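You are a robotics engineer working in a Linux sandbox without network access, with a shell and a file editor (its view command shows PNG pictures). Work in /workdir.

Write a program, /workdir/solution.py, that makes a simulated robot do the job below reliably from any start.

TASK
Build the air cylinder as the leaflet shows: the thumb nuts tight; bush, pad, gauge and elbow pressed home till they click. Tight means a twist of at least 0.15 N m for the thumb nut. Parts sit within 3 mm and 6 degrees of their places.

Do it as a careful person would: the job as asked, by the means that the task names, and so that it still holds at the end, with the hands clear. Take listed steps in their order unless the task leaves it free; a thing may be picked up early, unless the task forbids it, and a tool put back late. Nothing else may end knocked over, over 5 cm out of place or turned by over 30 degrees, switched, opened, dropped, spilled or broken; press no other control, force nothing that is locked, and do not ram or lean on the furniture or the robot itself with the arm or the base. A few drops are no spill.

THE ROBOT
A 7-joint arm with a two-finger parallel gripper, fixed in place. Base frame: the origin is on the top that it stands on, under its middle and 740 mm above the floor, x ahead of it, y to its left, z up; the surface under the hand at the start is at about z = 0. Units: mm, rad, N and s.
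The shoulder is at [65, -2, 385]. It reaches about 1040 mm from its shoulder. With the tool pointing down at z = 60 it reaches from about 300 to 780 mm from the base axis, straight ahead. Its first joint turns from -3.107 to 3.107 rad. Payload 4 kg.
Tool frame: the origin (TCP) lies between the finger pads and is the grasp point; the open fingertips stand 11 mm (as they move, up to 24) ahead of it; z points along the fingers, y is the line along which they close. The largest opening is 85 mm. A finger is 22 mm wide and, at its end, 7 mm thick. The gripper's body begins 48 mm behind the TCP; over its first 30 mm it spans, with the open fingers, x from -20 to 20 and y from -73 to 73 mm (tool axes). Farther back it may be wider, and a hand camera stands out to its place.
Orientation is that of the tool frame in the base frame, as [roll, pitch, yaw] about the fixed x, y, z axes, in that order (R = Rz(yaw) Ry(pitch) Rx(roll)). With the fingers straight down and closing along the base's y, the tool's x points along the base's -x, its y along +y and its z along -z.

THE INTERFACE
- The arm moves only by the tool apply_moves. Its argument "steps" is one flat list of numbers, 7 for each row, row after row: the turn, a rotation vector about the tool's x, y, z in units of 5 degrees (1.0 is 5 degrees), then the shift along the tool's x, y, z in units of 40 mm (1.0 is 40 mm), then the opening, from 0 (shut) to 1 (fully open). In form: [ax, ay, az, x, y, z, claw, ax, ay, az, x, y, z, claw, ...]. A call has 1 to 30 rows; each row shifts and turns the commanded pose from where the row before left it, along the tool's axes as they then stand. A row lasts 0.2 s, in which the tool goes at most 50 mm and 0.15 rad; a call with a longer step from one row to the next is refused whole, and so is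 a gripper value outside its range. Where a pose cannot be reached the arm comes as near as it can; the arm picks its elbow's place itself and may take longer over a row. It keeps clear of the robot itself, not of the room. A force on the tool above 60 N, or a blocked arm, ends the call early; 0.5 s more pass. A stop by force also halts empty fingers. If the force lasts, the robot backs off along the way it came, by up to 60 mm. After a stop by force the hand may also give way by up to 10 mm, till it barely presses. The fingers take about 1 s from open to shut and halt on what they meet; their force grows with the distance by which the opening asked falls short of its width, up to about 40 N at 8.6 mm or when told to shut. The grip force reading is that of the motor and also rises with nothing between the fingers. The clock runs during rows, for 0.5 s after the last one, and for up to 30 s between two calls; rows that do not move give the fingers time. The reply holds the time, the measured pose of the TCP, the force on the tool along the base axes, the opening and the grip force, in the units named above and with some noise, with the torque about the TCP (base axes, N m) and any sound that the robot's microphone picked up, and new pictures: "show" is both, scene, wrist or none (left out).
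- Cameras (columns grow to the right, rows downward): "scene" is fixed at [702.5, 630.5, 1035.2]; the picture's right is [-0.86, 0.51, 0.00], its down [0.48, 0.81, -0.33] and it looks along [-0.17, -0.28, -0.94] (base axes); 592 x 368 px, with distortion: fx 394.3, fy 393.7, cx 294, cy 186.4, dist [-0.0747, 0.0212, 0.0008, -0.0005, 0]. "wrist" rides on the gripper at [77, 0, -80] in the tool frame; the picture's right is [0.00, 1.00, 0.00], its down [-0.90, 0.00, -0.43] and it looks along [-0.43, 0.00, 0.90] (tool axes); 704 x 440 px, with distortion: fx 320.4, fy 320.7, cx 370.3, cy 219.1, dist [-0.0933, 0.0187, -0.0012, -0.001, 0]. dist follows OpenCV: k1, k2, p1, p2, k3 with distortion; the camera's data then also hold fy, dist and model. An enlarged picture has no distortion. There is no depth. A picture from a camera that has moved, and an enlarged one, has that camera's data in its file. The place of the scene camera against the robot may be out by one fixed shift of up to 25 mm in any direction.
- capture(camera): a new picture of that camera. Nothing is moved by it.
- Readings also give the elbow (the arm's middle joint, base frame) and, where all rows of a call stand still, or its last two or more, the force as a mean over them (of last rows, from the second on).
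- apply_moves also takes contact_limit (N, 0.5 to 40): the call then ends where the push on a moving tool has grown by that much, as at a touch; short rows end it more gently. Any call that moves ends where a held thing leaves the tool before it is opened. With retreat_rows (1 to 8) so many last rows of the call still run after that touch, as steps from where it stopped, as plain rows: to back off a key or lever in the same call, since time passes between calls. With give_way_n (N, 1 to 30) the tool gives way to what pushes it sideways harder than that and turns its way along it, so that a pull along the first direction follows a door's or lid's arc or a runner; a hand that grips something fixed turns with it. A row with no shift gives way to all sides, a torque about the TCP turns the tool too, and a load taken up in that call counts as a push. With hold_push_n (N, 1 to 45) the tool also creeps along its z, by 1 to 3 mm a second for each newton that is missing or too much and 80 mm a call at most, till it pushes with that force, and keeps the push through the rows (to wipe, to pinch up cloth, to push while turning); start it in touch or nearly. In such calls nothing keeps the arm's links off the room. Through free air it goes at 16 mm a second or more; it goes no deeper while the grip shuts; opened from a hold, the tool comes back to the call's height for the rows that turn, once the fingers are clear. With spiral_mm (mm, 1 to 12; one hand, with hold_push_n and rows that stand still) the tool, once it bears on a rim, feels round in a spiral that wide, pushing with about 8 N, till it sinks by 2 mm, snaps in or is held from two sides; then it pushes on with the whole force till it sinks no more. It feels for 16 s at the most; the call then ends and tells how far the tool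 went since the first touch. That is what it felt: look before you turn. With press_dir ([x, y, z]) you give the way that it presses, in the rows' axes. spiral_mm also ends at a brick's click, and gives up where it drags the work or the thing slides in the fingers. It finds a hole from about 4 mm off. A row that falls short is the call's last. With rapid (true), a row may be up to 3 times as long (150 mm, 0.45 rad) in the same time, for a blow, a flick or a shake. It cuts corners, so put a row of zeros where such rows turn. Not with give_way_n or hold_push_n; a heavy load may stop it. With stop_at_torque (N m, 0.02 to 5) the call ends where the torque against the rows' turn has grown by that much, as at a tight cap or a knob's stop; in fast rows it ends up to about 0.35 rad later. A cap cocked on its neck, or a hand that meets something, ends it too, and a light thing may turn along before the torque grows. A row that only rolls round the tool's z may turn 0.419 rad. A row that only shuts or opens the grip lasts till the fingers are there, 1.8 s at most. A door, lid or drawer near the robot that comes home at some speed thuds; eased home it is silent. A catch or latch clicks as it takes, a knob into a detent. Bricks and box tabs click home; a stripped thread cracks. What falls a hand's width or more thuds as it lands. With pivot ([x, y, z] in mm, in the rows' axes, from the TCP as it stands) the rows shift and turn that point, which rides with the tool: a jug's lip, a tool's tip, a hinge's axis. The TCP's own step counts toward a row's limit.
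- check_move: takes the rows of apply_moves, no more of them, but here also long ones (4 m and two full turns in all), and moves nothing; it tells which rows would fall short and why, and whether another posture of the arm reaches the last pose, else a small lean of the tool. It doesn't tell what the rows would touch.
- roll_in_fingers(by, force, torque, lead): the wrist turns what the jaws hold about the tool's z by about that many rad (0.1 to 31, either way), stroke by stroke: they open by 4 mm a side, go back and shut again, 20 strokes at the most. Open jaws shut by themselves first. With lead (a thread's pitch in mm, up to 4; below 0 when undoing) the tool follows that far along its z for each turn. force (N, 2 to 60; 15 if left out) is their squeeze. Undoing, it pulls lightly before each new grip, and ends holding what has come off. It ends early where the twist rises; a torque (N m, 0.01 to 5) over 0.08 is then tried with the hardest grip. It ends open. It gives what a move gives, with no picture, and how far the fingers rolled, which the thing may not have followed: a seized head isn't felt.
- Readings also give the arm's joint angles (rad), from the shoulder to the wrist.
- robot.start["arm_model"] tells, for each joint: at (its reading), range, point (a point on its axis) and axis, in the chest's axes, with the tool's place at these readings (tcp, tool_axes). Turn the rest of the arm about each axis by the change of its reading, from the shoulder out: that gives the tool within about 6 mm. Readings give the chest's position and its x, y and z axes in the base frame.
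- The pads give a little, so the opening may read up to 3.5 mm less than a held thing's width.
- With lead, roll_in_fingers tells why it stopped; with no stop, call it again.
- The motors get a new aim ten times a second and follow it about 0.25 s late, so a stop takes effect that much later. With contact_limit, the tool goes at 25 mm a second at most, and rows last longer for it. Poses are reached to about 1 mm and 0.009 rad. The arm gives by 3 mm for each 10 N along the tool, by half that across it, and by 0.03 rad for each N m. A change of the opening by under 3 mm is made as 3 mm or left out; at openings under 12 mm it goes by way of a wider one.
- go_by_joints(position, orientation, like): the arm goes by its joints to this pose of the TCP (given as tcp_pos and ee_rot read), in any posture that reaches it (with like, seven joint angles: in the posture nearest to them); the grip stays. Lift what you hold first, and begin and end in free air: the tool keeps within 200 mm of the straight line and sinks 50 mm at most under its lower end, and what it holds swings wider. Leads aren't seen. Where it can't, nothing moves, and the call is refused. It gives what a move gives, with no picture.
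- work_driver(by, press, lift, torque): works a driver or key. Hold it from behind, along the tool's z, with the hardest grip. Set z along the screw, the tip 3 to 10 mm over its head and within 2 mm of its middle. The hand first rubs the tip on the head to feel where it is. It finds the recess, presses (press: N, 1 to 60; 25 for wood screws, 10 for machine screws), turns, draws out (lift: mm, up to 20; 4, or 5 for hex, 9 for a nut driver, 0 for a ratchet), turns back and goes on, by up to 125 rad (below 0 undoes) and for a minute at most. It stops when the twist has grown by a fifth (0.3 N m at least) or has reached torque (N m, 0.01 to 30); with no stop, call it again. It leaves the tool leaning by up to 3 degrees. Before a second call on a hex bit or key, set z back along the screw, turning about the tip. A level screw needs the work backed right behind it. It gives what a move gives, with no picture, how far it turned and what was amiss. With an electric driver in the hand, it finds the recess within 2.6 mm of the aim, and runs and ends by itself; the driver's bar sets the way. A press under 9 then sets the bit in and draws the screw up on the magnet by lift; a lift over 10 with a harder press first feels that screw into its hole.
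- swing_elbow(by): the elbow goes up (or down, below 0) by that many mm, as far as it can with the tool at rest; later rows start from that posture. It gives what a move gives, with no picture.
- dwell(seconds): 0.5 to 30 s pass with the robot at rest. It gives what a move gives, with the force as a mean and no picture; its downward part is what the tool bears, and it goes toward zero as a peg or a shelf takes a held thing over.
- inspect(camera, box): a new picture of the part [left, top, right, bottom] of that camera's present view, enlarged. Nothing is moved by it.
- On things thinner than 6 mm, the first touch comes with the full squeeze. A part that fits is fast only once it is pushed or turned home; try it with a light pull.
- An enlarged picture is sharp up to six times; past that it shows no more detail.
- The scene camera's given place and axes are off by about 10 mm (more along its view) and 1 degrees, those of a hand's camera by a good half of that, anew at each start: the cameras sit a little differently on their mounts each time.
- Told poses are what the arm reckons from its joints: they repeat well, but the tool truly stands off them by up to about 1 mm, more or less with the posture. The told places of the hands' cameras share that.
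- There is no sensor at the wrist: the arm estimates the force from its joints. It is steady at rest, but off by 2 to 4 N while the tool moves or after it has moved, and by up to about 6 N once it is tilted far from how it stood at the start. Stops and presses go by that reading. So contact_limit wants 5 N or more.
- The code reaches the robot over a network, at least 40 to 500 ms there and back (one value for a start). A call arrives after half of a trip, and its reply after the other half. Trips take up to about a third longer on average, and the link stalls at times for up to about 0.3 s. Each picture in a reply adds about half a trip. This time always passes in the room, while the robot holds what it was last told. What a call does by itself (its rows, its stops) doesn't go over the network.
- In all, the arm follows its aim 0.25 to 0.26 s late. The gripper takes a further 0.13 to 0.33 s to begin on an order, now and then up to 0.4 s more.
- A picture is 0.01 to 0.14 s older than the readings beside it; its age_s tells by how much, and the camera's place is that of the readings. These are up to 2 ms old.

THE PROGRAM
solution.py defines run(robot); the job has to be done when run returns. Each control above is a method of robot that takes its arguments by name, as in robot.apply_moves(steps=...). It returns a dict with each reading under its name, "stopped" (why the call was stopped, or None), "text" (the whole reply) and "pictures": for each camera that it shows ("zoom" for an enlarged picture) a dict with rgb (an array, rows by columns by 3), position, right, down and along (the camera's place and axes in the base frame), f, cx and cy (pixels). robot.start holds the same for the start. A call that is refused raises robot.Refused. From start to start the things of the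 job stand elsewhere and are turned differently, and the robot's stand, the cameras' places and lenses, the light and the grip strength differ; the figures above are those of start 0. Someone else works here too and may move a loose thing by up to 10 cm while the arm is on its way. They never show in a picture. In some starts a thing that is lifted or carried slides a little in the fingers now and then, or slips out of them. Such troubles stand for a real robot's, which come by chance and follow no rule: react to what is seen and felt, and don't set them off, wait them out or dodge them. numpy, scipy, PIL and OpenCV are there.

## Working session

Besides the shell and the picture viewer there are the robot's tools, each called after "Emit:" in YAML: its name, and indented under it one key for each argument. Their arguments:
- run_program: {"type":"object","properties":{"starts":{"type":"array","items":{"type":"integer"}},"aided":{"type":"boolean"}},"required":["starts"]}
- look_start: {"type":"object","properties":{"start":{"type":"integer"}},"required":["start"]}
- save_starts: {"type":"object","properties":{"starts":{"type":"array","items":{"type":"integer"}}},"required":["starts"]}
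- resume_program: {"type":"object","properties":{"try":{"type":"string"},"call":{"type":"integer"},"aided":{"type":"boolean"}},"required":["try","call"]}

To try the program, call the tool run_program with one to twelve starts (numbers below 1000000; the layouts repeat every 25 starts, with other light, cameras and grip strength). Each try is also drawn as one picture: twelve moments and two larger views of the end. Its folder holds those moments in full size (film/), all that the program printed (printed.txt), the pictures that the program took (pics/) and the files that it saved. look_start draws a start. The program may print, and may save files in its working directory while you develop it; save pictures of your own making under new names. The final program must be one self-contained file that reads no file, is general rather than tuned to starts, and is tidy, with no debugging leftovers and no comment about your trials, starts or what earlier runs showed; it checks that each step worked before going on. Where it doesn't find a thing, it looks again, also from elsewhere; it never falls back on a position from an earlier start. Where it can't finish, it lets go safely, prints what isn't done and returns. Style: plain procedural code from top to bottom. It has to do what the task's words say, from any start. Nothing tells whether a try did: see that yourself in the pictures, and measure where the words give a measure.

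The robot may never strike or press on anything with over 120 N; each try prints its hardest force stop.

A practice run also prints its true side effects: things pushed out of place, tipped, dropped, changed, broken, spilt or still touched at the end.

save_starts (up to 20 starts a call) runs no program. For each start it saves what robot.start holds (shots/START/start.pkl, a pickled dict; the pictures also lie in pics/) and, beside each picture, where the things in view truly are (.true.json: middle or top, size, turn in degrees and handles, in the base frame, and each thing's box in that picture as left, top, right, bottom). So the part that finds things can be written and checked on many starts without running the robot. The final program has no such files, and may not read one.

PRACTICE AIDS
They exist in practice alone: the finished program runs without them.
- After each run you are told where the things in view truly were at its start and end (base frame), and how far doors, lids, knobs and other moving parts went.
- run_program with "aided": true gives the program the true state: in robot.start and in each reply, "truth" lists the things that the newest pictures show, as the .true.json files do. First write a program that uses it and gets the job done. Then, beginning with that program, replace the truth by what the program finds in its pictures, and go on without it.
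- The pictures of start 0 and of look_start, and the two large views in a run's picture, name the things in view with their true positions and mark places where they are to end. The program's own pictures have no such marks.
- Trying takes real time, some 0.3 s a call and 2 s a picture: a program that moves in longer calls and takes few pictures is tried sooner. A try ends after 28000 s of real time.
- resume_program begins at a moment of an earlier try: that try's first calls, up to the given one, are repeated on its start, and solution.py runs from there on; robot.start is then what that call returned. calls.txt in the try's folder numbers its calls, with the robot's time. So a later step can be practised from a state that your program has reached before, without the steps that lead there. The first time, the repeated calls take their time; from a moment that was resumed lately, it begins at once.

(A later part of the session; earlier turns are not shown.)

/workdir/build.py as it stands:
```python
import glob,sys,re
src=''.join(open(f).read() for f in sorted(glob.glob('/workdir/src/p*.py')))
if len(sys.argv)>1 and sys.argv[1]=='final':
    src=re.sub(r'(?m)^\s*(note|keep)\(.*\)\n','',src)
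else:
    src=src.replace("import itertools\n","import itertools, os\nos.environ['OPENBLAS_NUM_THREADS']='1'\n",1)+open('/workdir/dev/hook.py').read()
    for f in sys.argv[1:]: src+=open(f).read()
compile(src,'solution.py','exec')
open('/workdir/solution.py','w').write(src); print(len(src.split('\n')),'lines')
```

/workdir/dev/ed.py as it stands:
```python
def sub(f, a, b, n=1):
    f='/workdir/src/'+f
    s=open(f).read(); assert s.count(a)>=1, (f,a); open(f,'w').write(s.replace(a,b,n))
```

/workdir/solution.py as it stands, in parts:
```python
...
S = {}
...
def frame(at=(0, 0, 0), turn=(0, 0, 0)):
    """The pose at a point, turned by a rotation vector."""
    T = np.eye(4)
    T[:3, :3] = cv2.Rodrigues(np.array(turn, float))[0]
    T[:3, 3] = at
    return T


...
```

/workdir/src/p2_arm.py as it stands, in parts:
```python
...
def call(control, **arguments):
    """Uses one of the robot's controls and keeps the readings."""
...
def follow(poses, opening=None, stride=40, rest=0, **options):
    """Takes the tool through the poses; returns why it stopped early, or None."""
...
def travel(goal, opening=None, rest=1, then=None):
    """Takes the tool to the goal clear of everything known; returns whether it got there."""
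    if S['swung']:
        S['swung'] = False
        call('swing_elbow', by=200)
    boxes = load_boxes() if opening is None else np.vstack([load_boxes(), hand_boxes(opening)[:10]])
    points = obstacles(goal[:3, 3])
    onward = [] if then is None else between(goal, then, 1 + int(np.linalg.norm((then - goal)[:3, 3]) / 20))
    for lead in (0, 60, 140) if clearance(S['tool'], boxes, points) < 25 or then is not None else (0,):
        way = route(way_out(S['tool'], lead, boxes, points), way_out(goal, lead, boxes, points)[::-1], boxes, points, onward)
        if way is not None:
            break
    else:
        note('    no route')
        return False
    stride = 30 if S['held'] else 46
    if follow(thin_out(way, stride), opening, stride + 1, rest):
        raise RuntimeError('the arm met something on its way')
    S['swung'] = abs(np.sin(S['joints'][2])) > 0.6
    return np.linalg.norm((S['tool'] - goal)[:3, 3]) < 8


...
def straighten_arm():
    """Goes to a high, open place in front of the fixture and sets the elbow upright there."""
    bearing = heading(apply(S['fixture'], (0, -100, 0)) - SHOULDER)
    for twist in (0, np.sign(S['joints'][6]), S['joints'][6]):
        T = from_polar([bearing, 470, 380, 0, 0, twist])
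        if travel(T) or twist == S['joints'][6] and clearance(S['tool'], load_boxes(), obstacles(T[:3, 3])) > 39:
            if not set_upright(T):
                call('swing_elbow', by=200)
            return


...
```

Emit:
run_program:
  starts: [383,384,385,386,387,388,389,390,391,393,396,421]

```text
start 383: the program ran to its end; ended at 2012 s after 900 calls; force stops 0; side effects: none; picture: runs/049_start383/film.png
truly, at the start (base frame, mm): clear barrel middle [491.0, -213.0, 39.0], turned 97.0 degrees; piston middle [621.0, -58.0, 66.0], turned 145.0 degrees; stop tube middle [484.0, 111.0, 10.0], turned -59.0 degrees; bumper ring middle [348.0, -142.0, 14.0], turned 128.0 degrees; return spring middle [421.0, -12.0, 31.0], turned -89.0 degrees; front cap middle [460.0, -381.0, 17.0], turned 55.0 degrees; thumb nut middle [939.0, -227.0, 11.0], turned 177.0 degrees; thumb nut middle [562.0, -401.0, 11.0], turned 90.0 degrees; thumb nut middle [664.0, -556.0, 11.0], turned 21.0 degrees; thumb nut middle [690.0, -74.0, 11.0], turned 143.0 degrees; guide bush middle [378.0, 77.0, 22.0], turned -86.0 degrees; rod pad middle [761.0, -127.0, 10.0], turned -67.0 degrees; small gauge middle [674.0, -173.0, 17.0], turned 115.0 degrees; port elbow middle [576.0, -294.0, 9.0], turned 116.0 degrees; solenoid coil middle [332.0, 204.0, 22.0], turned -45.0 degrees; solenoid coil middle [281.0, 255.0, 22.0], turned -45.0 degrees
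truly, at the end (base frame, mm): clear barrel middle [564.0, -172.0, 65.0], turned 51.0 degrees; piston middle [565.0, -172.0, 102.0], turned 159.0 degrees; front cap middle [564.0, -172.0, 111.0], turned 45.0 degrees; thumb nut middle [564.0, -216.0, 126.0], turned 153.0 degrees; thumb nut middle [607.0, -172.0, 126.0], turned 78.0 degrees; thumb nut middle [564.0, -128.0, 126.0], turned 146.0 degrees; thumb nut middle [520.0, -172.0, 126.0], turned -178.0 degrees; guide bush middle [565.0, -172.0, 125.0], turned -146.0 degrees; rod pad middle [565.0, -172.0, 168.0], turned -100.0 degrees; small gauge middle [510.0, -118.0, 37.0], turned -155.0 degrees; port elbow middle [613.0, -229.0, 39.0], turned -47.0 degrees; nut board middle [728.0, -322.0, 11.0], turned -45.0 degrees; air cylinder leaflet middle [780.0, 44.0, 133.0], turned -45.0 degrees; piston board middle [348.0, -46.0, 14.0], turned -56.0 degrees
The air cylinder is built.

start 384: the program ran to its end; ended at 2251 s after 992 calls; force stops 0; side effects: none; picture: runs/049_start384/film.png
truly, at the start (base frame, mm): clear barrel middle [606.0, -7.0, 35.0], turned 53.0 degrees; piston middle [474.0, 74.0, 66.0], turned -21.0 degrees; stop tube middle [300.0, 20.0, 19.0], turned -98.0 degrees; bumper ring middle [510.0, -287.0, 5.0], turned 177.0 degrees; return spring middle [439.0, -194.0, 22.0], turned -1.0 degrees; front cap middle [911.0, -233.0, 18.0], turned -12.0 degrees; thumb nut middle [716.0, -511.0, 11.0], turned -30.0 degrees; thumb nut middle [465.0, -245.0, 11.0], turned -159.0 degrees; thumb nut middle [607.0, -93.0, 11.0], turned -16.0 degrees; thumb nut middle [649.0, -220.0, 19.0], turned 117.0 degrees; guide bush middle [330.0, 66.0, 22.0], turned -21.0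 degrees; rod pad middle [673.0, -288.0, 19.0], turned -138.0 degrees; small gauge middle [688.0, -172.0, 17.0], turned -163.0 degrees; port elbow middle [573.0, -444.0, 19.0], turned -143.0 degrees; solenoid coil middle [332.0, 204.0, 22.0], turned -45.0 degrees; solenoid coil middle [289.0, 160.0, 22.0], turned -45.0 degrees
truly, at the end (base frame, mm): clear barrel middle [563.0, -172.0, 65.0], turned 127.0 degrees; piston middle [563.0, -173.0, 102.0], turned -54.0 degrees; front cap middle [563.0, -172.0, 111.0], turned 45.0 degrees; thumb nut middle [564.0, -128.0, 126.0], turned 122.0 degrees; thumb nut middle [564.0, -216.0, 126.0], turned 151.0 degrees; thumb nut middle [520.0, -172.0, 126.0], turned -142.0 degrees; thumb nut middle [607.0, -172.0, 126.0], turned 73.0 degrees; guide bush middle [563.0, -172.0, 125.0], turned -83.0 degrees; rod pad middle [563.0, -173.0, 168.0], turned -121.0 degrees; small gauge middle [510.0, -118.0, 37.0], turned -58.0 degrees; port elbow middle [614.0, -229.0, 39.0], turned -44.0 degrees; nut board middle [745.0, -303.0, 11.0], turned -45.0 degrees; air cylinder leaflet middle [787.0, 45.0, 133.0], turned -46.0 degrees; piston board middle [332.0, -55.0, 14.0], turned -33.0 degrees
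The air cylinder is built.

start 385: the program ran to its end; ended at 310 s after 100 calls; force stops 0; side effects: none; picture: runs/049_start385/film.png
truly, at the start (base frame, mm): clear barrel middle [39.0, 400.0, 40.0], turned -125.0 degrees; piston middle [285.0, 400.0, 66.0], turned 137.0 degrees; stop tube middle [213.0, 58.0, 10.0], turned -109.0 degrees; bumper ring middle [160.0, 224.0, 14.0], turned 155.0 degrees; return spring middle [297.0, 171.0, 22.0], turned -135.0 degrees; front cap middle [453.0, 133.0, 17.0], turned 93.0 degrees; thumb nut middle [357.0, 400.0, 11.0], turned 66.0 degrees; thumb nut middle [547.0, 477.0, 11.0], turned 53.0 degrees; thumb nut middle [357.0, 353.0, 11.0], turned 21.0 degrees; thumb nut middle [342.0, 193.0, 11.0], turned 87.0 degrees; guide bush middle [157.0, 384.0, 22.0], turned 128.0 degrees; rod pad middle [607.0, 217.0, 19.0], turned -91.0 degrees; small gauge middle [429.0, 402.0, 17.0], turned -150.0 degrees; port elbow middle [302.0, 242.0, 17.0], turned 82.0 degrees; air cylinder leaflet middle [296.0, 577.0, 133.0], turned 5.0 degrees; piston board middle [141.0, 293.0, 14.0], turned -1.0 degrees
truly, at the end (base frame, mm): piston middle [285.0, 400.0, 66.0], turned 137.0 degrees; stop tube middle [213.0, 58.0, 10.0], turned -109.0 degrees; bumper ring middle [160.0, 224.0, 14.0], turned 155.0 degrees; return spring middle [297.0, 171.0, 22.0], turned -135.0 degrees; front cap middle [453.0, 133.0, 17.0], turned 93.0 degrees; thumb nut middle [357.0, 400.0, 11.0], turned 66.0 degrees; thumb nut middle [547.0, 477.0, 11.0], turned 53.0 degrees; thumb nut middle [357.0, 353.0, 11.0], turned 21.0 degrees; thumb nut middle [606.0, 52.0, 10.0], turned 25.0 degrees; guide bush middle [157.0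, 384.0, 22.0], turned 128.0 degrees; rod pad middle [607.0, 217.0, 19.0], turned -91.0 degrees; small gauge middle [429.0, 402.0, 17.0], turned -150.0 degrees; port elbow middle [319.0, 209.0, 9.0], turned 108.0 degrees; piston board middle [141.0, 293.0, 14.0], turned -1.0 degrees; air cylinder leaflet middle [296.0, 577.0, 133.0], turned 5.0 degrees; red coil cap middle [-45.0, 255.0, 16.0], turned 0.0 degrees
Trying again: there is no way to put the part down.
Trying again: there is no way to put the part down.
Trying again: there is no way to put the part down.
Trying again: there is no way to put the part down.
Trying again: there is no way to put the part down.
Trying again: there is no way to put the part down.
Trying again: there is no way to put the part down.
Trying again: there is no way to put the part down.
Trying again: there is no way to put the part down.
Trying again: there is no way to put the part down.
Trying again: there is no way to put the part down.
Trying again: there is no way to put the part down.
Trying again: there is no way to put the part down.
Trying again: there is no way to put the part down.
Trying again: there is no way to put the part down.
Trying again: there is no way to put the part down.
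Trying again: there is no way to put the part down.
Trying again: there is no way to put the part down.
Trying again: there is no way to put the part down.
Trying again: there is no way to put the part down.
Trying again: there is no way to put the part down.
Trying again: there is no way to put the part down.
Trying again: there is no way to put the part down.
Trying again: there is no way to put the part down.
Trying again: there is no way to put the part down.
Trying again: there is no way to put the part down.
Trying again: there is no way to put the part down.
Trying again: there is no way to put the part down.
Trying again: there is no way to put the part down.
Trying again: there is no way to put the part down.
Trying again: there is no way to put the part down.
Trying again: there is no way to put the part down.
Stopped: the barrel would not go into its place.
Trying again: there is no way to put the part down.
Trying again: there is no way to put the part down.
Not done: barrel, piston, tube, ring, spring, cap, nut, nut, nut, nut, bush, pad, gauge, elbow, tightening the thumb nuts.

start 386: the program ran to its end; ended at 730 s after 320 calls; force stops 0; side effects: none; picture: runs/049_start386/film.png
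truly, at the start (base frame, mm): clear barrel middle [137.0, 543.0, 35.0], turned 41.0 degrees; piston middle [227.0, 147.0, 75.0], turned -45.0 degrees; bumper ring middle [197.0, 377.0, 10.0], turned -165.0 degrees; return spring middle [501.0, 316.0, 30.0], turned -11.0 degrees; front cap middle [563.0, 12.0, 17.0], turned -106.0 degrees; thumb nut middle [382.0, 120.0, 11.0], turned 180.0 degrees; thumb nut middle [673.0, 233.0, 20.0], turned -54.0 degrees; thumb nut middle [665.0, 277.0, 20.0], turned 165.0 degrees; thumb nut middle [451.0, 440.0, 11.0], turned 92.0 degrees; guide bush middle [495.0, 177.0, 13.0], turned -174.0 degrees; rod pad middle [506.0, 104.0, 10.0], turned 67.0 degrees; small gauge middle [394.0, 164.0, 17.0], turned -57.0 degrees; port elbow middle [774.0, 268.0, 9.0], turned 178.0 degrees; nut board middle [633.0, 299.0, 11.0], turned 2.0 degrees
truly, at the end (base frame, mm): clear barrel middle [420.0, 277.0, 65.0], turned -124.0 degrees; piston middle [420.0, 277.0, 102.0], turned -109.0 degrees; stop tube middle [421.0, 277.0, 60.0], turned 35.0 degrees; bumper ring middle [406.0, 272.0, 80.0], turned -67.0 degrees; return spring middle [501.0, 316.0, 30.0], turned -11.0 degrees; front cap middle [563.0, 12.0, 17.0], turned -106.0 degrees; thumb nut middle [382.0, 120.0, 11.0], turned 180.0 degrees; thumb nut middle [673.0, 233.0, 20.0], turned -54.0 degrees; thumb nut middle [665.0, 277.0, 20.0], turned 165.0 degrees; thumb nut middle [451.0, 440.0, 11.0], turned 92.0 degrees; guide bush middle [495.0, 177.0, 13.0], turned -174.0 degrees; rod pad middle [506.0, 104.0, 10.0], turned 67.0 degrees; small gauge middle [394.0, 164.0, 17.0], turned -57.0 degrees; port elbow middle [774.0, 268.0, 9.0], turned 178.0 degrees; air cylinder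 leaflet middle [411.0, 582.0, 133.0], turned 0.0 degrees; nut board middle [633.0, 299.0, 11.0], turned 2.0 degrees
Stopped: no ring was found within reach.
Not done: ring, spring, cap, nut, nut, nut, nut, bush, pad, gauge, elbow, tightening the thumb nuts.

start 387: the program ran to its end; ended at 1792 s after 881 calls; force stops 0; side effects: none; picture: runs/049_start387/film.png
truly, at the start (base frame, mm): clear barrel middle [285.0, 251.0, 44.0], turned 75.0 degrees; piston middle [469.0, 187.0, 66.0], turned -151.0 degrees; stop tube middle [176.0, 381.0, 19.0], turned -76.0 degrees; bumper ring middle [543.0, 434.0, 5.0], turned -35.0 degrees; return spring middle [239.0, 380.0, 31.0], turned 78.0 degrees; front cap middle [733.0, 73.0, 17.0], turned -75.0 degrees; thumb nut middle [564.0, 327.0, 19.0], turned 132.0 degrees; thumb nut middle [582.0, 120.0, 11.0], turned -174.0 degrees; thumb nut middle [642.0, 280.0, 11.0], turned 10.0 degrees; thumb nut middle [606.0, 401.0, 11.0], turned 152.0 degrees; guide bush middle [473.0, 385.0, 13.0], turned 172.0 degrees; rod pad middle [601.0, 231.0, 18.0], turned 131.0 degrees; small gauge middle [873.0, 284.0, 17.0], turned -57.0 degrees; port elbow middle [781.0, 295.0, 18.0], turned -154.0 degrees; solenoid coil middle [91.0, 379.0, 22.0], turned 0.0 degrees; solenoid coil middle [19.0, 379.0, 22.0], turned 0.0 degrees
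truly, at the end (base frame, mm): clear barrel middle [521.0, 277.0, 65.0], turned 29.0 degrees; piston middle [520.0, 276.0, 102.0], turned -152.0 degrees; front cap middle [520.0, 276.0, 111.0], turned -90.0 degrees; thumb nut middle [489.0, 246.0, 126.0], turned 75.0 degrees; thumb nut middle [489.0, 308.0, 126.0], turned 127.0 degrees; thumb nut middle [551.0, 308.0, 126.0], turned -7.0 degrees; thumb nut middle [551.0, 246.0, 126.0], turned 98.0 degrees; guide bush middle [520.0, 276.0, 125.0], turned -103.0 degrees; rod pad middle [520.0, 276.0, 168.0], turned -141.0 degrees; small gauge middle [444.0, 277.0, 37.0], turned -117.0 degrees; port elbow middle [596.0, 271.0, 39.0], turned 0.0 degrees; nut board middle [742.0, 287.0, 11.0], turned 0.0 degrees; air cylinder leaflet middle [512.0, 572.0, 133.0], turned 1.0 degrees; piston board middle [263.0, 285.0, 14.0], turned 13.0 degrees
The air cylinder is built.

start 388: the program ran to its end; ended at 1984 s after 885 calls; force stops 0; side effects: none; picture: runs/049_start388/film.png
truly, at the start (base frame, mm): clear barrel middle [65.0, -256.0, 35.0], turned 12.0 degrees; piston middle [465.0, -154.0, 66.0], turned -105.0 degrees; stop tube middle [376.0, -407.0, 10.0], turned -166.0 degrees; bumper ring middle [424.0, -375.0, 5.0], turned -2.0 degrees; return spring middle [156.0, -470.0, 22.0], turned 35.0 degrees; front cap middle [339.0, -605.0, 26.0], turned -32.0 degrees; thumb nut middle [179.0, -555.0, 11.0], turned -67.0 degrees; thumb nut middle [269.0, -826.0, 11.0], turned -170.0 degrees; thumb nut middle [382.0, -473.0, 11.0], turned -82.0 degrees; thumb nut middle [126.0, -719.0, 11.0], turned -166.0 degrees; guide bush middle [167.0, -411.0, 13.0], turned -87.0 degrees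; rod pad middle [147.0, -819.0, 10.0], turned 77.0 degrees; small gauge middle [401.0, -744.0, 26.0], turned 38.0 degrees; port elbow middle [242.0, -409.0, 17.0], turned -115.0 degrees; air cylinder leaflet middle [576.0, -449.0, 133.0], turned -92.0 degrees; piston board middle [287.0, -248.0, 14.0], turned -90.0 degrees
truly, at the end (base frame, mm): clear barrel middle [277.0, -470.0, 65.0], turned 14.0 degrees; piston middle [277.0, -471.0, 102.0], turned -150.0 degrees; front cap middle [278.0, -471.0, 111.0], turned 0.0 degrees; thumb nut middle [308.0, -501.0, 126.0], turned -75.0 degrees; thumb nut middle [308.0, -439.0, 126.0], turned 117.0 degrees; thumb nut middle [246.0, -439.0, 126.0], turned -154.0 degrees; thumb nut middle [246.0, -501.0, 126.0], turned 134.0 degrees; guide bush middle [278.0, -471.0, 125.0], turned -103.0 degrees; rod pad middle [277.0, -471.0, 168.0], turned 118.0 degrees; small gauge middle [277.0, -394.0, 37.0], turned -66.0 degrees; port elbow middle [272.0, -546.0, 39.0], turned -88.0 degrees; nut board middle [287.0, -692.0, 11.0], turned -90.0 degrees; air cylinder leaflet middle [576.0, -449.0, 133.0], turned -92.0 degrees; piston board middle [287.0, -248.0, 14.0], turned -90.0 degrees
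The air cylinder is built.

start 389: the program ran to its end; ended at 2408 s after 1178 calls; force stops 0; side effects: none; picture: runs/049_start389/film.png
truly, at the start (base frame, mm): clear barrel middle [387.0, -59.0, 44.0], turned -127.0 degrees; piston middle [457.0, 173.0, 14.0], turned 19.0 degrees; stop tube middle [573.0, 21.0, 10.0], turned 76.0 degrees; bumper ring middle [518.0, -69.0, 10.0], turned -170.0 degrees; return spring middle [370.0, -233.0, 22.0], turned 138.0 degrees; front cap middle [747.0, -254.0, 26.0], turned 64.0 degrees; thumb nut middle [579.0, -322.0, 11.0], turned -16.0 degrees; thumb nut middle [691.0, -146.0, 11.0], turned 42.0 degrees; thumb nut middle [612.0, -28.0, 11.0], turned -80.0 degrees; thumb nut middle [621.0, -96.0, 11.0], turned 118.0 degrees; guide bush middle [490.0, -214.0, 13.0], turned 3.0 degrees; rod pad middle [418.0, -320.0, 10.0], turned 156.0 degrees; small gauge middle [848.0, -314.0, 17.0], turned 146.0 degrees; port elbow middle [654.0, -67.0, 9.0], turned -88.0 degrees; piston board middle [347.0, -32.0, 14.0], turned -35.0 degrees; nut board middle [714.0, -378.0, 11.0], turned -51.0 degrees
truly, at the end (base frame, mm): clear barrel middle [563.0, -172.0, 65.0], turned -158.0 degrees; piston middle [564.0, -173.0, 102.0], turned -94.0 degrees; front cap middle [563.0, -172.0, 111.0], turned 45.0 degrees; thumb nut middle [564.0, -216.0, 126.0], turned -135.0 degrees; thumb nut middle [520.0, -172.0, 126.0], turned -2.0 degrees; thumb nut middle [607.0, -172.0, 126.0], turned -98.0 degrees; thumb nut middle [564.0, -128.0, 126.0], turned 27.0 degrees; guide bush middle [563.0, -173.0, 125.0], turned 63.0 degrees; rod pad middle [564.0, -173.0, 168.0], turned -174.0 degrees; small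 gauge middle [510.0, -118.0, 37.0], turned 56.0 degrees; port elbow middle [614.0, -229.0, 39.0], turned -45.0 degrees; nut board middle [714.0, -378.0, 11.0], turned -51.0 degrees; air cylinder leaflet middle [798.0, 44.0, 133.0], turned -45.0 degrees; piston board middle [347.0, -32.0, 14.0], turned -35.0 degrees
Trying again: the piston slipped out of the fingers.
Trying again: the nut slipped out of the fingers.
The air cylinder is built.

start 390: the program ran to its end; ended at 1996 s after 856 calls; force stops 0; side effects: none; picture: runs/049_start390/film.png
truly, at the start (base frame, mm): clear barrel middle [820.0, -40.0, 35.0], turned 69.0 degrees; piston middle [573.0, 42.0, 66.0], turned 19.0 degrees; stop tube middle [639.0, 0.0, 10.0], turned -2.0 degrees; bumper ring middle [462.0, 290.0, 5.0], turned -56.0 degrees; return spring middle [698.0, 104.0, 31.0], turned 156.0 degrees; front cap middle [446.0, 64.0, 17.0], turned -180.0 degrees; thumb nut middle [399.0, 272.0, 11.0], turned -179.0 degrees; thumb nut middle [604.0, 334.0, 11.0], turned 171.0 degrees; thumb nut middle [620.0, 264.0, 11.0], turned 86.0 degrees; thumb nut middle [424.0, 182.0, 11.0], turned 36.0 degrees; guide bush middle [690.0, 335.0, 13.0], turned 65.0 degrees; rod pad middle [388.0, 405.0, 10.0], turned -125.0 degrees; small gauge middle [526.0, 110.0, 17.0], turned -15.0 degrees; port elbow middle [215.0, -1.0, 17.0], turned 69.0 degrees
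truly, at the end (base frame, mm): front cap middle [530.0, 173.0, 111.0], turned -180.0 degrees; thumb nut middle [499.0, 204.0, 126.0], turned 91.0 degrees; thumb nut middle [561.0, 142.0, 126.0], turned 114.0 degrees; thumb nut middle [499.0, 142.0, 126.0], turned 36.0 degrees; thumb nut middle [561.0, 204.0, 126.0], turned -145.0 degrees; guide bush middle [530.0, 173.0, 125.0], turned 35.0 degrees; rod pad middle [530.0, 173.0, 168.0], turned -154.0 degrees; small gauge middle [606.0, 173.0, 37.0], turned 90.0 degrees; port elbow middle [454.0, 178.0, 39.0], turned -180.0 degrees; nut board middle [305.0, 101.0, 11.0], turned 180.0 degrees; air cylinder leaflet middle [530.0, -133.0, 133.0], turned 180.0 degrees; piston board middle [785.0, 164.0, 14.0], turned 180.0 degrees
The air cylinder is built.

start 391: the program ran to its end; ended at 1845 s after 901 calls; force stops 0; side effects: none; picture: runs/049_start391/film.png
truly, at the start (base frame, mm): clear barrel middle [83.0, 281.0, 40.0], turned 92.0 degrees; piston middle [313.0, 51.0, 66.0], turned 42.0 degrees; stop tube middle [242.0, 448.0, 10.0], turned -129.0 degrees; bumper ring middle [324.0, 421.0, 5.0], turned -31.0 degrees; return spring middle [391.0, 136.0, 22.0], turned 130.0 degrees; front cap middle [400.0, 409.0, 17.0], turned 90.0 degrees; thumb nut middle [489.0, 443.0, 11.0], turned -125.0 degrees; thumb nut middle [592.0, 229.0, 20.0], turned -11.0 degrees; thumb nut middle [533.0, 178.0, 11.0], turned -47.0 degrees; thumb nut middle [656.0, 455.0, 11.0], turned -65.0 degrees; guide bush middle [479.0, 308.0, 21.0], turned 5.0 degrees; rod pad middle [769.0, 215.0, 10.0], turned 174.0 degrees; small gauge middle [762.0, 403.0, 17.0], turned -143.0 degrees; port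 elbow middle [599.0, 286.0, 18.0], turned -19.0 degrees; air cylinder leaflet middle [441.0, 597.0, 133.0], turned 0.0 degrees; piston board middle [198.0, 287.0, 14.0], turned 0.0 degrees
truly, at the end (base frame, mm): clear barrel middle [420.0, 277.0, 65.0], turned 138.0 degrees; piston middle [420.0, 278.0, 102.0], turned 79.0 degrees; front cap middle [420.0, 278.0, 111.0], turned 90.0 degrees; thumb nut middle [451.0, 246.0, 126.0], turned -90.0 degrees; thumb nut middle [451.0, 308.0, 126.0], turned -23.0 degrees; thumb nut middle [389.0, 246.0, 126.0], turned -51.0 degrees; thumb nut middle [389.0, 308.0, 126.0], turned -123.0 degrees; guide bush middle [420.0, 278.0, 125.0], turned -53.0 degrees; rod pad middle [420.0, 278.0, 168.0], turned -155.0 degrees; small gauge middle [344.0, 277.0, 37.0], turned 157.0 degrees; port elbow middle [496.0, 271.0, 39.0], turned 1.0 degrees; nut board middle [642.0, 287.0, 11.0], turned 0.0 degrees; air cylinder leaflet middle [441.0, 597.0, 133.0], turned 0.0 degrees; piston board middle [198.0, 287.0, 14.0], turned 0.0 degrees
The air cylinder is built.

start 393: the program ran to its end; ended at 2058 s after 1026 calls; force stops 0; side effects: none; picture: runs/049_start393/film.png
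truly, at the start (base frame, mm): clear barrel middle [375.0, 391.0, 40.0], turned -82.0 degrees; piston middle [306.0, 81.0, 66.0], turned 172.0 degrees; stop tube middle [570.0, 409.0, 10.0], turned 0.0 degrees; bumper ring middle [499.0, 284.0, 10.0], turned 22.0 degrees; return spring middle [547.0, 46.0, 22.0], turned 113.0 degrees; front cap middle [665.0, 351.0, 17.0], turned -24.0 degrees; thumb nut middle [751.0, 48.0, 11.0], turned 123.0 degrees; thumb nut middle [538.0, 109.0, 11.0], turned -18.0 degrees; thumb nut middle [699.0, 68.0, 11.0], turned 79.0 degrees; thumb nut middle [566.0, 341.0, 11.0], turned 21.0 degrees; guide bush middle [479.0, 358.0, 13.0], turned 111.0 degrees; rod pad middle [774.0, 275.0, 19.0], turned -99.0 degrees; small gauge middle [833.0, 56.0, 17.0], turned -64.0 degrees; port elbow middle [866.0, 397.0, 9.0], turned 22.0 degrees
truly, at the end (base frame, mm): clear barrel middle [570.0, 227.0, 65.0], turned 160.0 degrees; piston middle [571.0, 227.0, 102.0], turned -170.0 degrees; front cap middle [570.0, 227.0, 111.0], turned 0.0 degrees; thumb nut middle [539.0, 258.0, 126.0], turned 99.0 degrees; thumb nut middle [601.0, 258.0, 126.0], turned -49.0 degrees; thumb nut middle [601.0, 196.0, 126.0], turned 50.0 degrees; thumb nut middle [539.0, 196.0, 126.0], turned -32.0 degrees; guide bush middle [570.0, 227.0, 125.0], turned 97.0 degrees; rod pad middle [571.0, 227.0, 168.0], turned -95.0 degrees; small gauge middle [494.0, 227.0, 37.0], turned -94.0 degrees; port elbow middle [646.0, 221.0, 39.0], turned 2.0 degrees; nut board middle [828.0, 258.0, 11.0], turned -4.0 degrees; air cylinder leaflet middle [553.0, 536.0, 133.0], turned 0.0 degrees; piston board middle [318.0, 250.0, 14.0], turned -1.0 degrees
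The air cylinder is built.

start 396: the program ran to its end; ended at 1823 s after 711 calls; force stops 0; side effects: none; picture: runs/049_start396/film.png
truly, at the start (base frame, mm): clear barrel middle [316.0, -204.0, 35.0], turned 104.0 degrees; piston middle [591.0, 3.0, 17.0], turned 150.0 degrees; stop tube middle [581.0, -234.0, 18.0], turned -36.0 degrees; bumper ring middle [352.0, -57.0, 14.0], turned 40.0 degrees; return spring middle [615.0, -17.0, 22.0], turned 81.0 degrees; front cap middle [442.0, -260.0, 17.0], turned -3.0 degrees; thumb nut middle [684.0, -87.0, 11.0], turned 76.0 degrees; thumb nut middle [667.0, -38.0, 11.0], turned 17.0 degrees; thumb nut middle [577.0, -412.0, 11.0], turned -1.0 degrees; thumb nut middle [941.0, -178.0, 11.0], turned -98.0 degrees; guide bush middle [373.0, 145.0, 13.0], turned 37.0 degrees; rod pad middle [760.0, -333.0, 19.0], turned -40.0 degrees; small gauge middle [718.0, -174.0, 17.0], turned 36.0 degrees; port elbow middle [625.0, -454.0, 18.0], turned 99.0 degrees
truly, at the end (base frame, mm): piston middle [564.0, -172.0, 102.0], turned 109.0 degrees; front cap middle [563.0, -172.0, 111.0], turned 45.0 degrees; thumb nut middle [520.0, -172.0, 127.0], turned -132.0 degrees; thumb nut middle [564.0, -216.0, 127.0], turned 47.0 degrees; thumb nut middle [973.0, -183.0, 11.0], turned 79.0 degrees; rod pad middle [760.0, -333.0, 19.0], turned -40.0 degrees; small gauge middle [718.0, -174.0, 17.0], turned 36.0 degrees; port elbow middle [625.0, -454.0, 18.0], turned 99.0 degrees; nut board middle [728.0, -322.0, 11.0], turned -45.0 degrees; air cylinder leaflet middle [789.0, 31.0, 133.0], turned -45.0 degrees; sample wax tin middle [1123.0, -581.0, 8.0], turned -35.0 degrees
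Stopped: no nut was found within reach.
Not done: nut, bush, pad, gauge, elbow, tightening the thumb nuts.

start 421: the program ran to its end; ended at 2359 s after 1045 calls; force stops 0; side effects: none; picture: runs/049_start421/film.png
truly, at the start (base frame, mm): clear barrel middle [316.0, -204.0, 35.0], turned 104.0 degrees; piston middle [591.0, 3.0, 17.0], turned 150.0 degrees; stop tube middle [581.0, -234.0, 18.0], turned -36.0 degrees; bumper ring middle [352.0, -57.0, 14.0], turned 40.0 degrees; return spring middle [615.0, -17.0, 22.0], turned 81.0 degrees; front cap middle [442.0, -260.0, 17.0], turned -3.0 degrees; thumb nut middle [684.0, -87.0, 11.0], turned 76.0 degrees; thumb nut middle [667.0, -38.0, 11.0], turned 17.0 degrees; thumb nut middle [577.0, -412.0, 11.0], turned -1.0 degrees; thumb nut middle [941.0, -178.0, 11.0], turned -98.0 degrees; guide bush middle [373.0, 145.0, 13.0], turned 37.0 degrees; rod pad middle [760.0, -333.0, 19.0], turned -40.0 degrees; small gauge middle [718.0, -174.0, 17.0], turned 36.0 degrees; port elbow middle [625.0, -454.0, 18.0], turned 99.0 degrees; solenoid coil middle [332.0, 204.0, 22.0], turned -45.0 degrees; solenoid coil middle [288.0, 160.0, 22.0], turned -45.0 degrees
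truly, at the end (base frame, mm): clear barrel middle [563.0, -172.0, 65.0], turned 105.0 degrees; piston middle [564.0, -172.0, 102.0], turned 47.0 degrees; front cap middle [563.0, -172.0, 111.0], turned 45.0 degrees; thumb nut middle [520.0, -172.0, 126.0], turned 150.0 degrees; thumb nut middle [607.0, -172.0, 126.0], turned 90.0 degrees; thumb nut middle [564.0, -216.0, 126.0], turned -29.0 degrees; thumb nut middle [564.0, -128.0, 126.0], turned 130.0 degrees; guide bush middle [563.0, -172.0, 125.0], turned 66.0 degrees; rod pad middle [564.0, -172.0, 168.0], turned -10.0 degrees; small gauge middle [510.0, -118.0, 37.0], turned -114.0 degrees; port elbow middle [613.0, -229.0, 39.0], turned -46.0 degrees; nut board middle [728.0, -322.0, 11.0], turned -45.0 degrees; air cylinder leaflet middle [789.0, 31.0, 133.0], turned -45.0 degrees; piston board middle [414.0, -8.0, 14.0], turned -45.0 degrees
Trying again: there is no way to put the part down.
The air cylinder is built.
```

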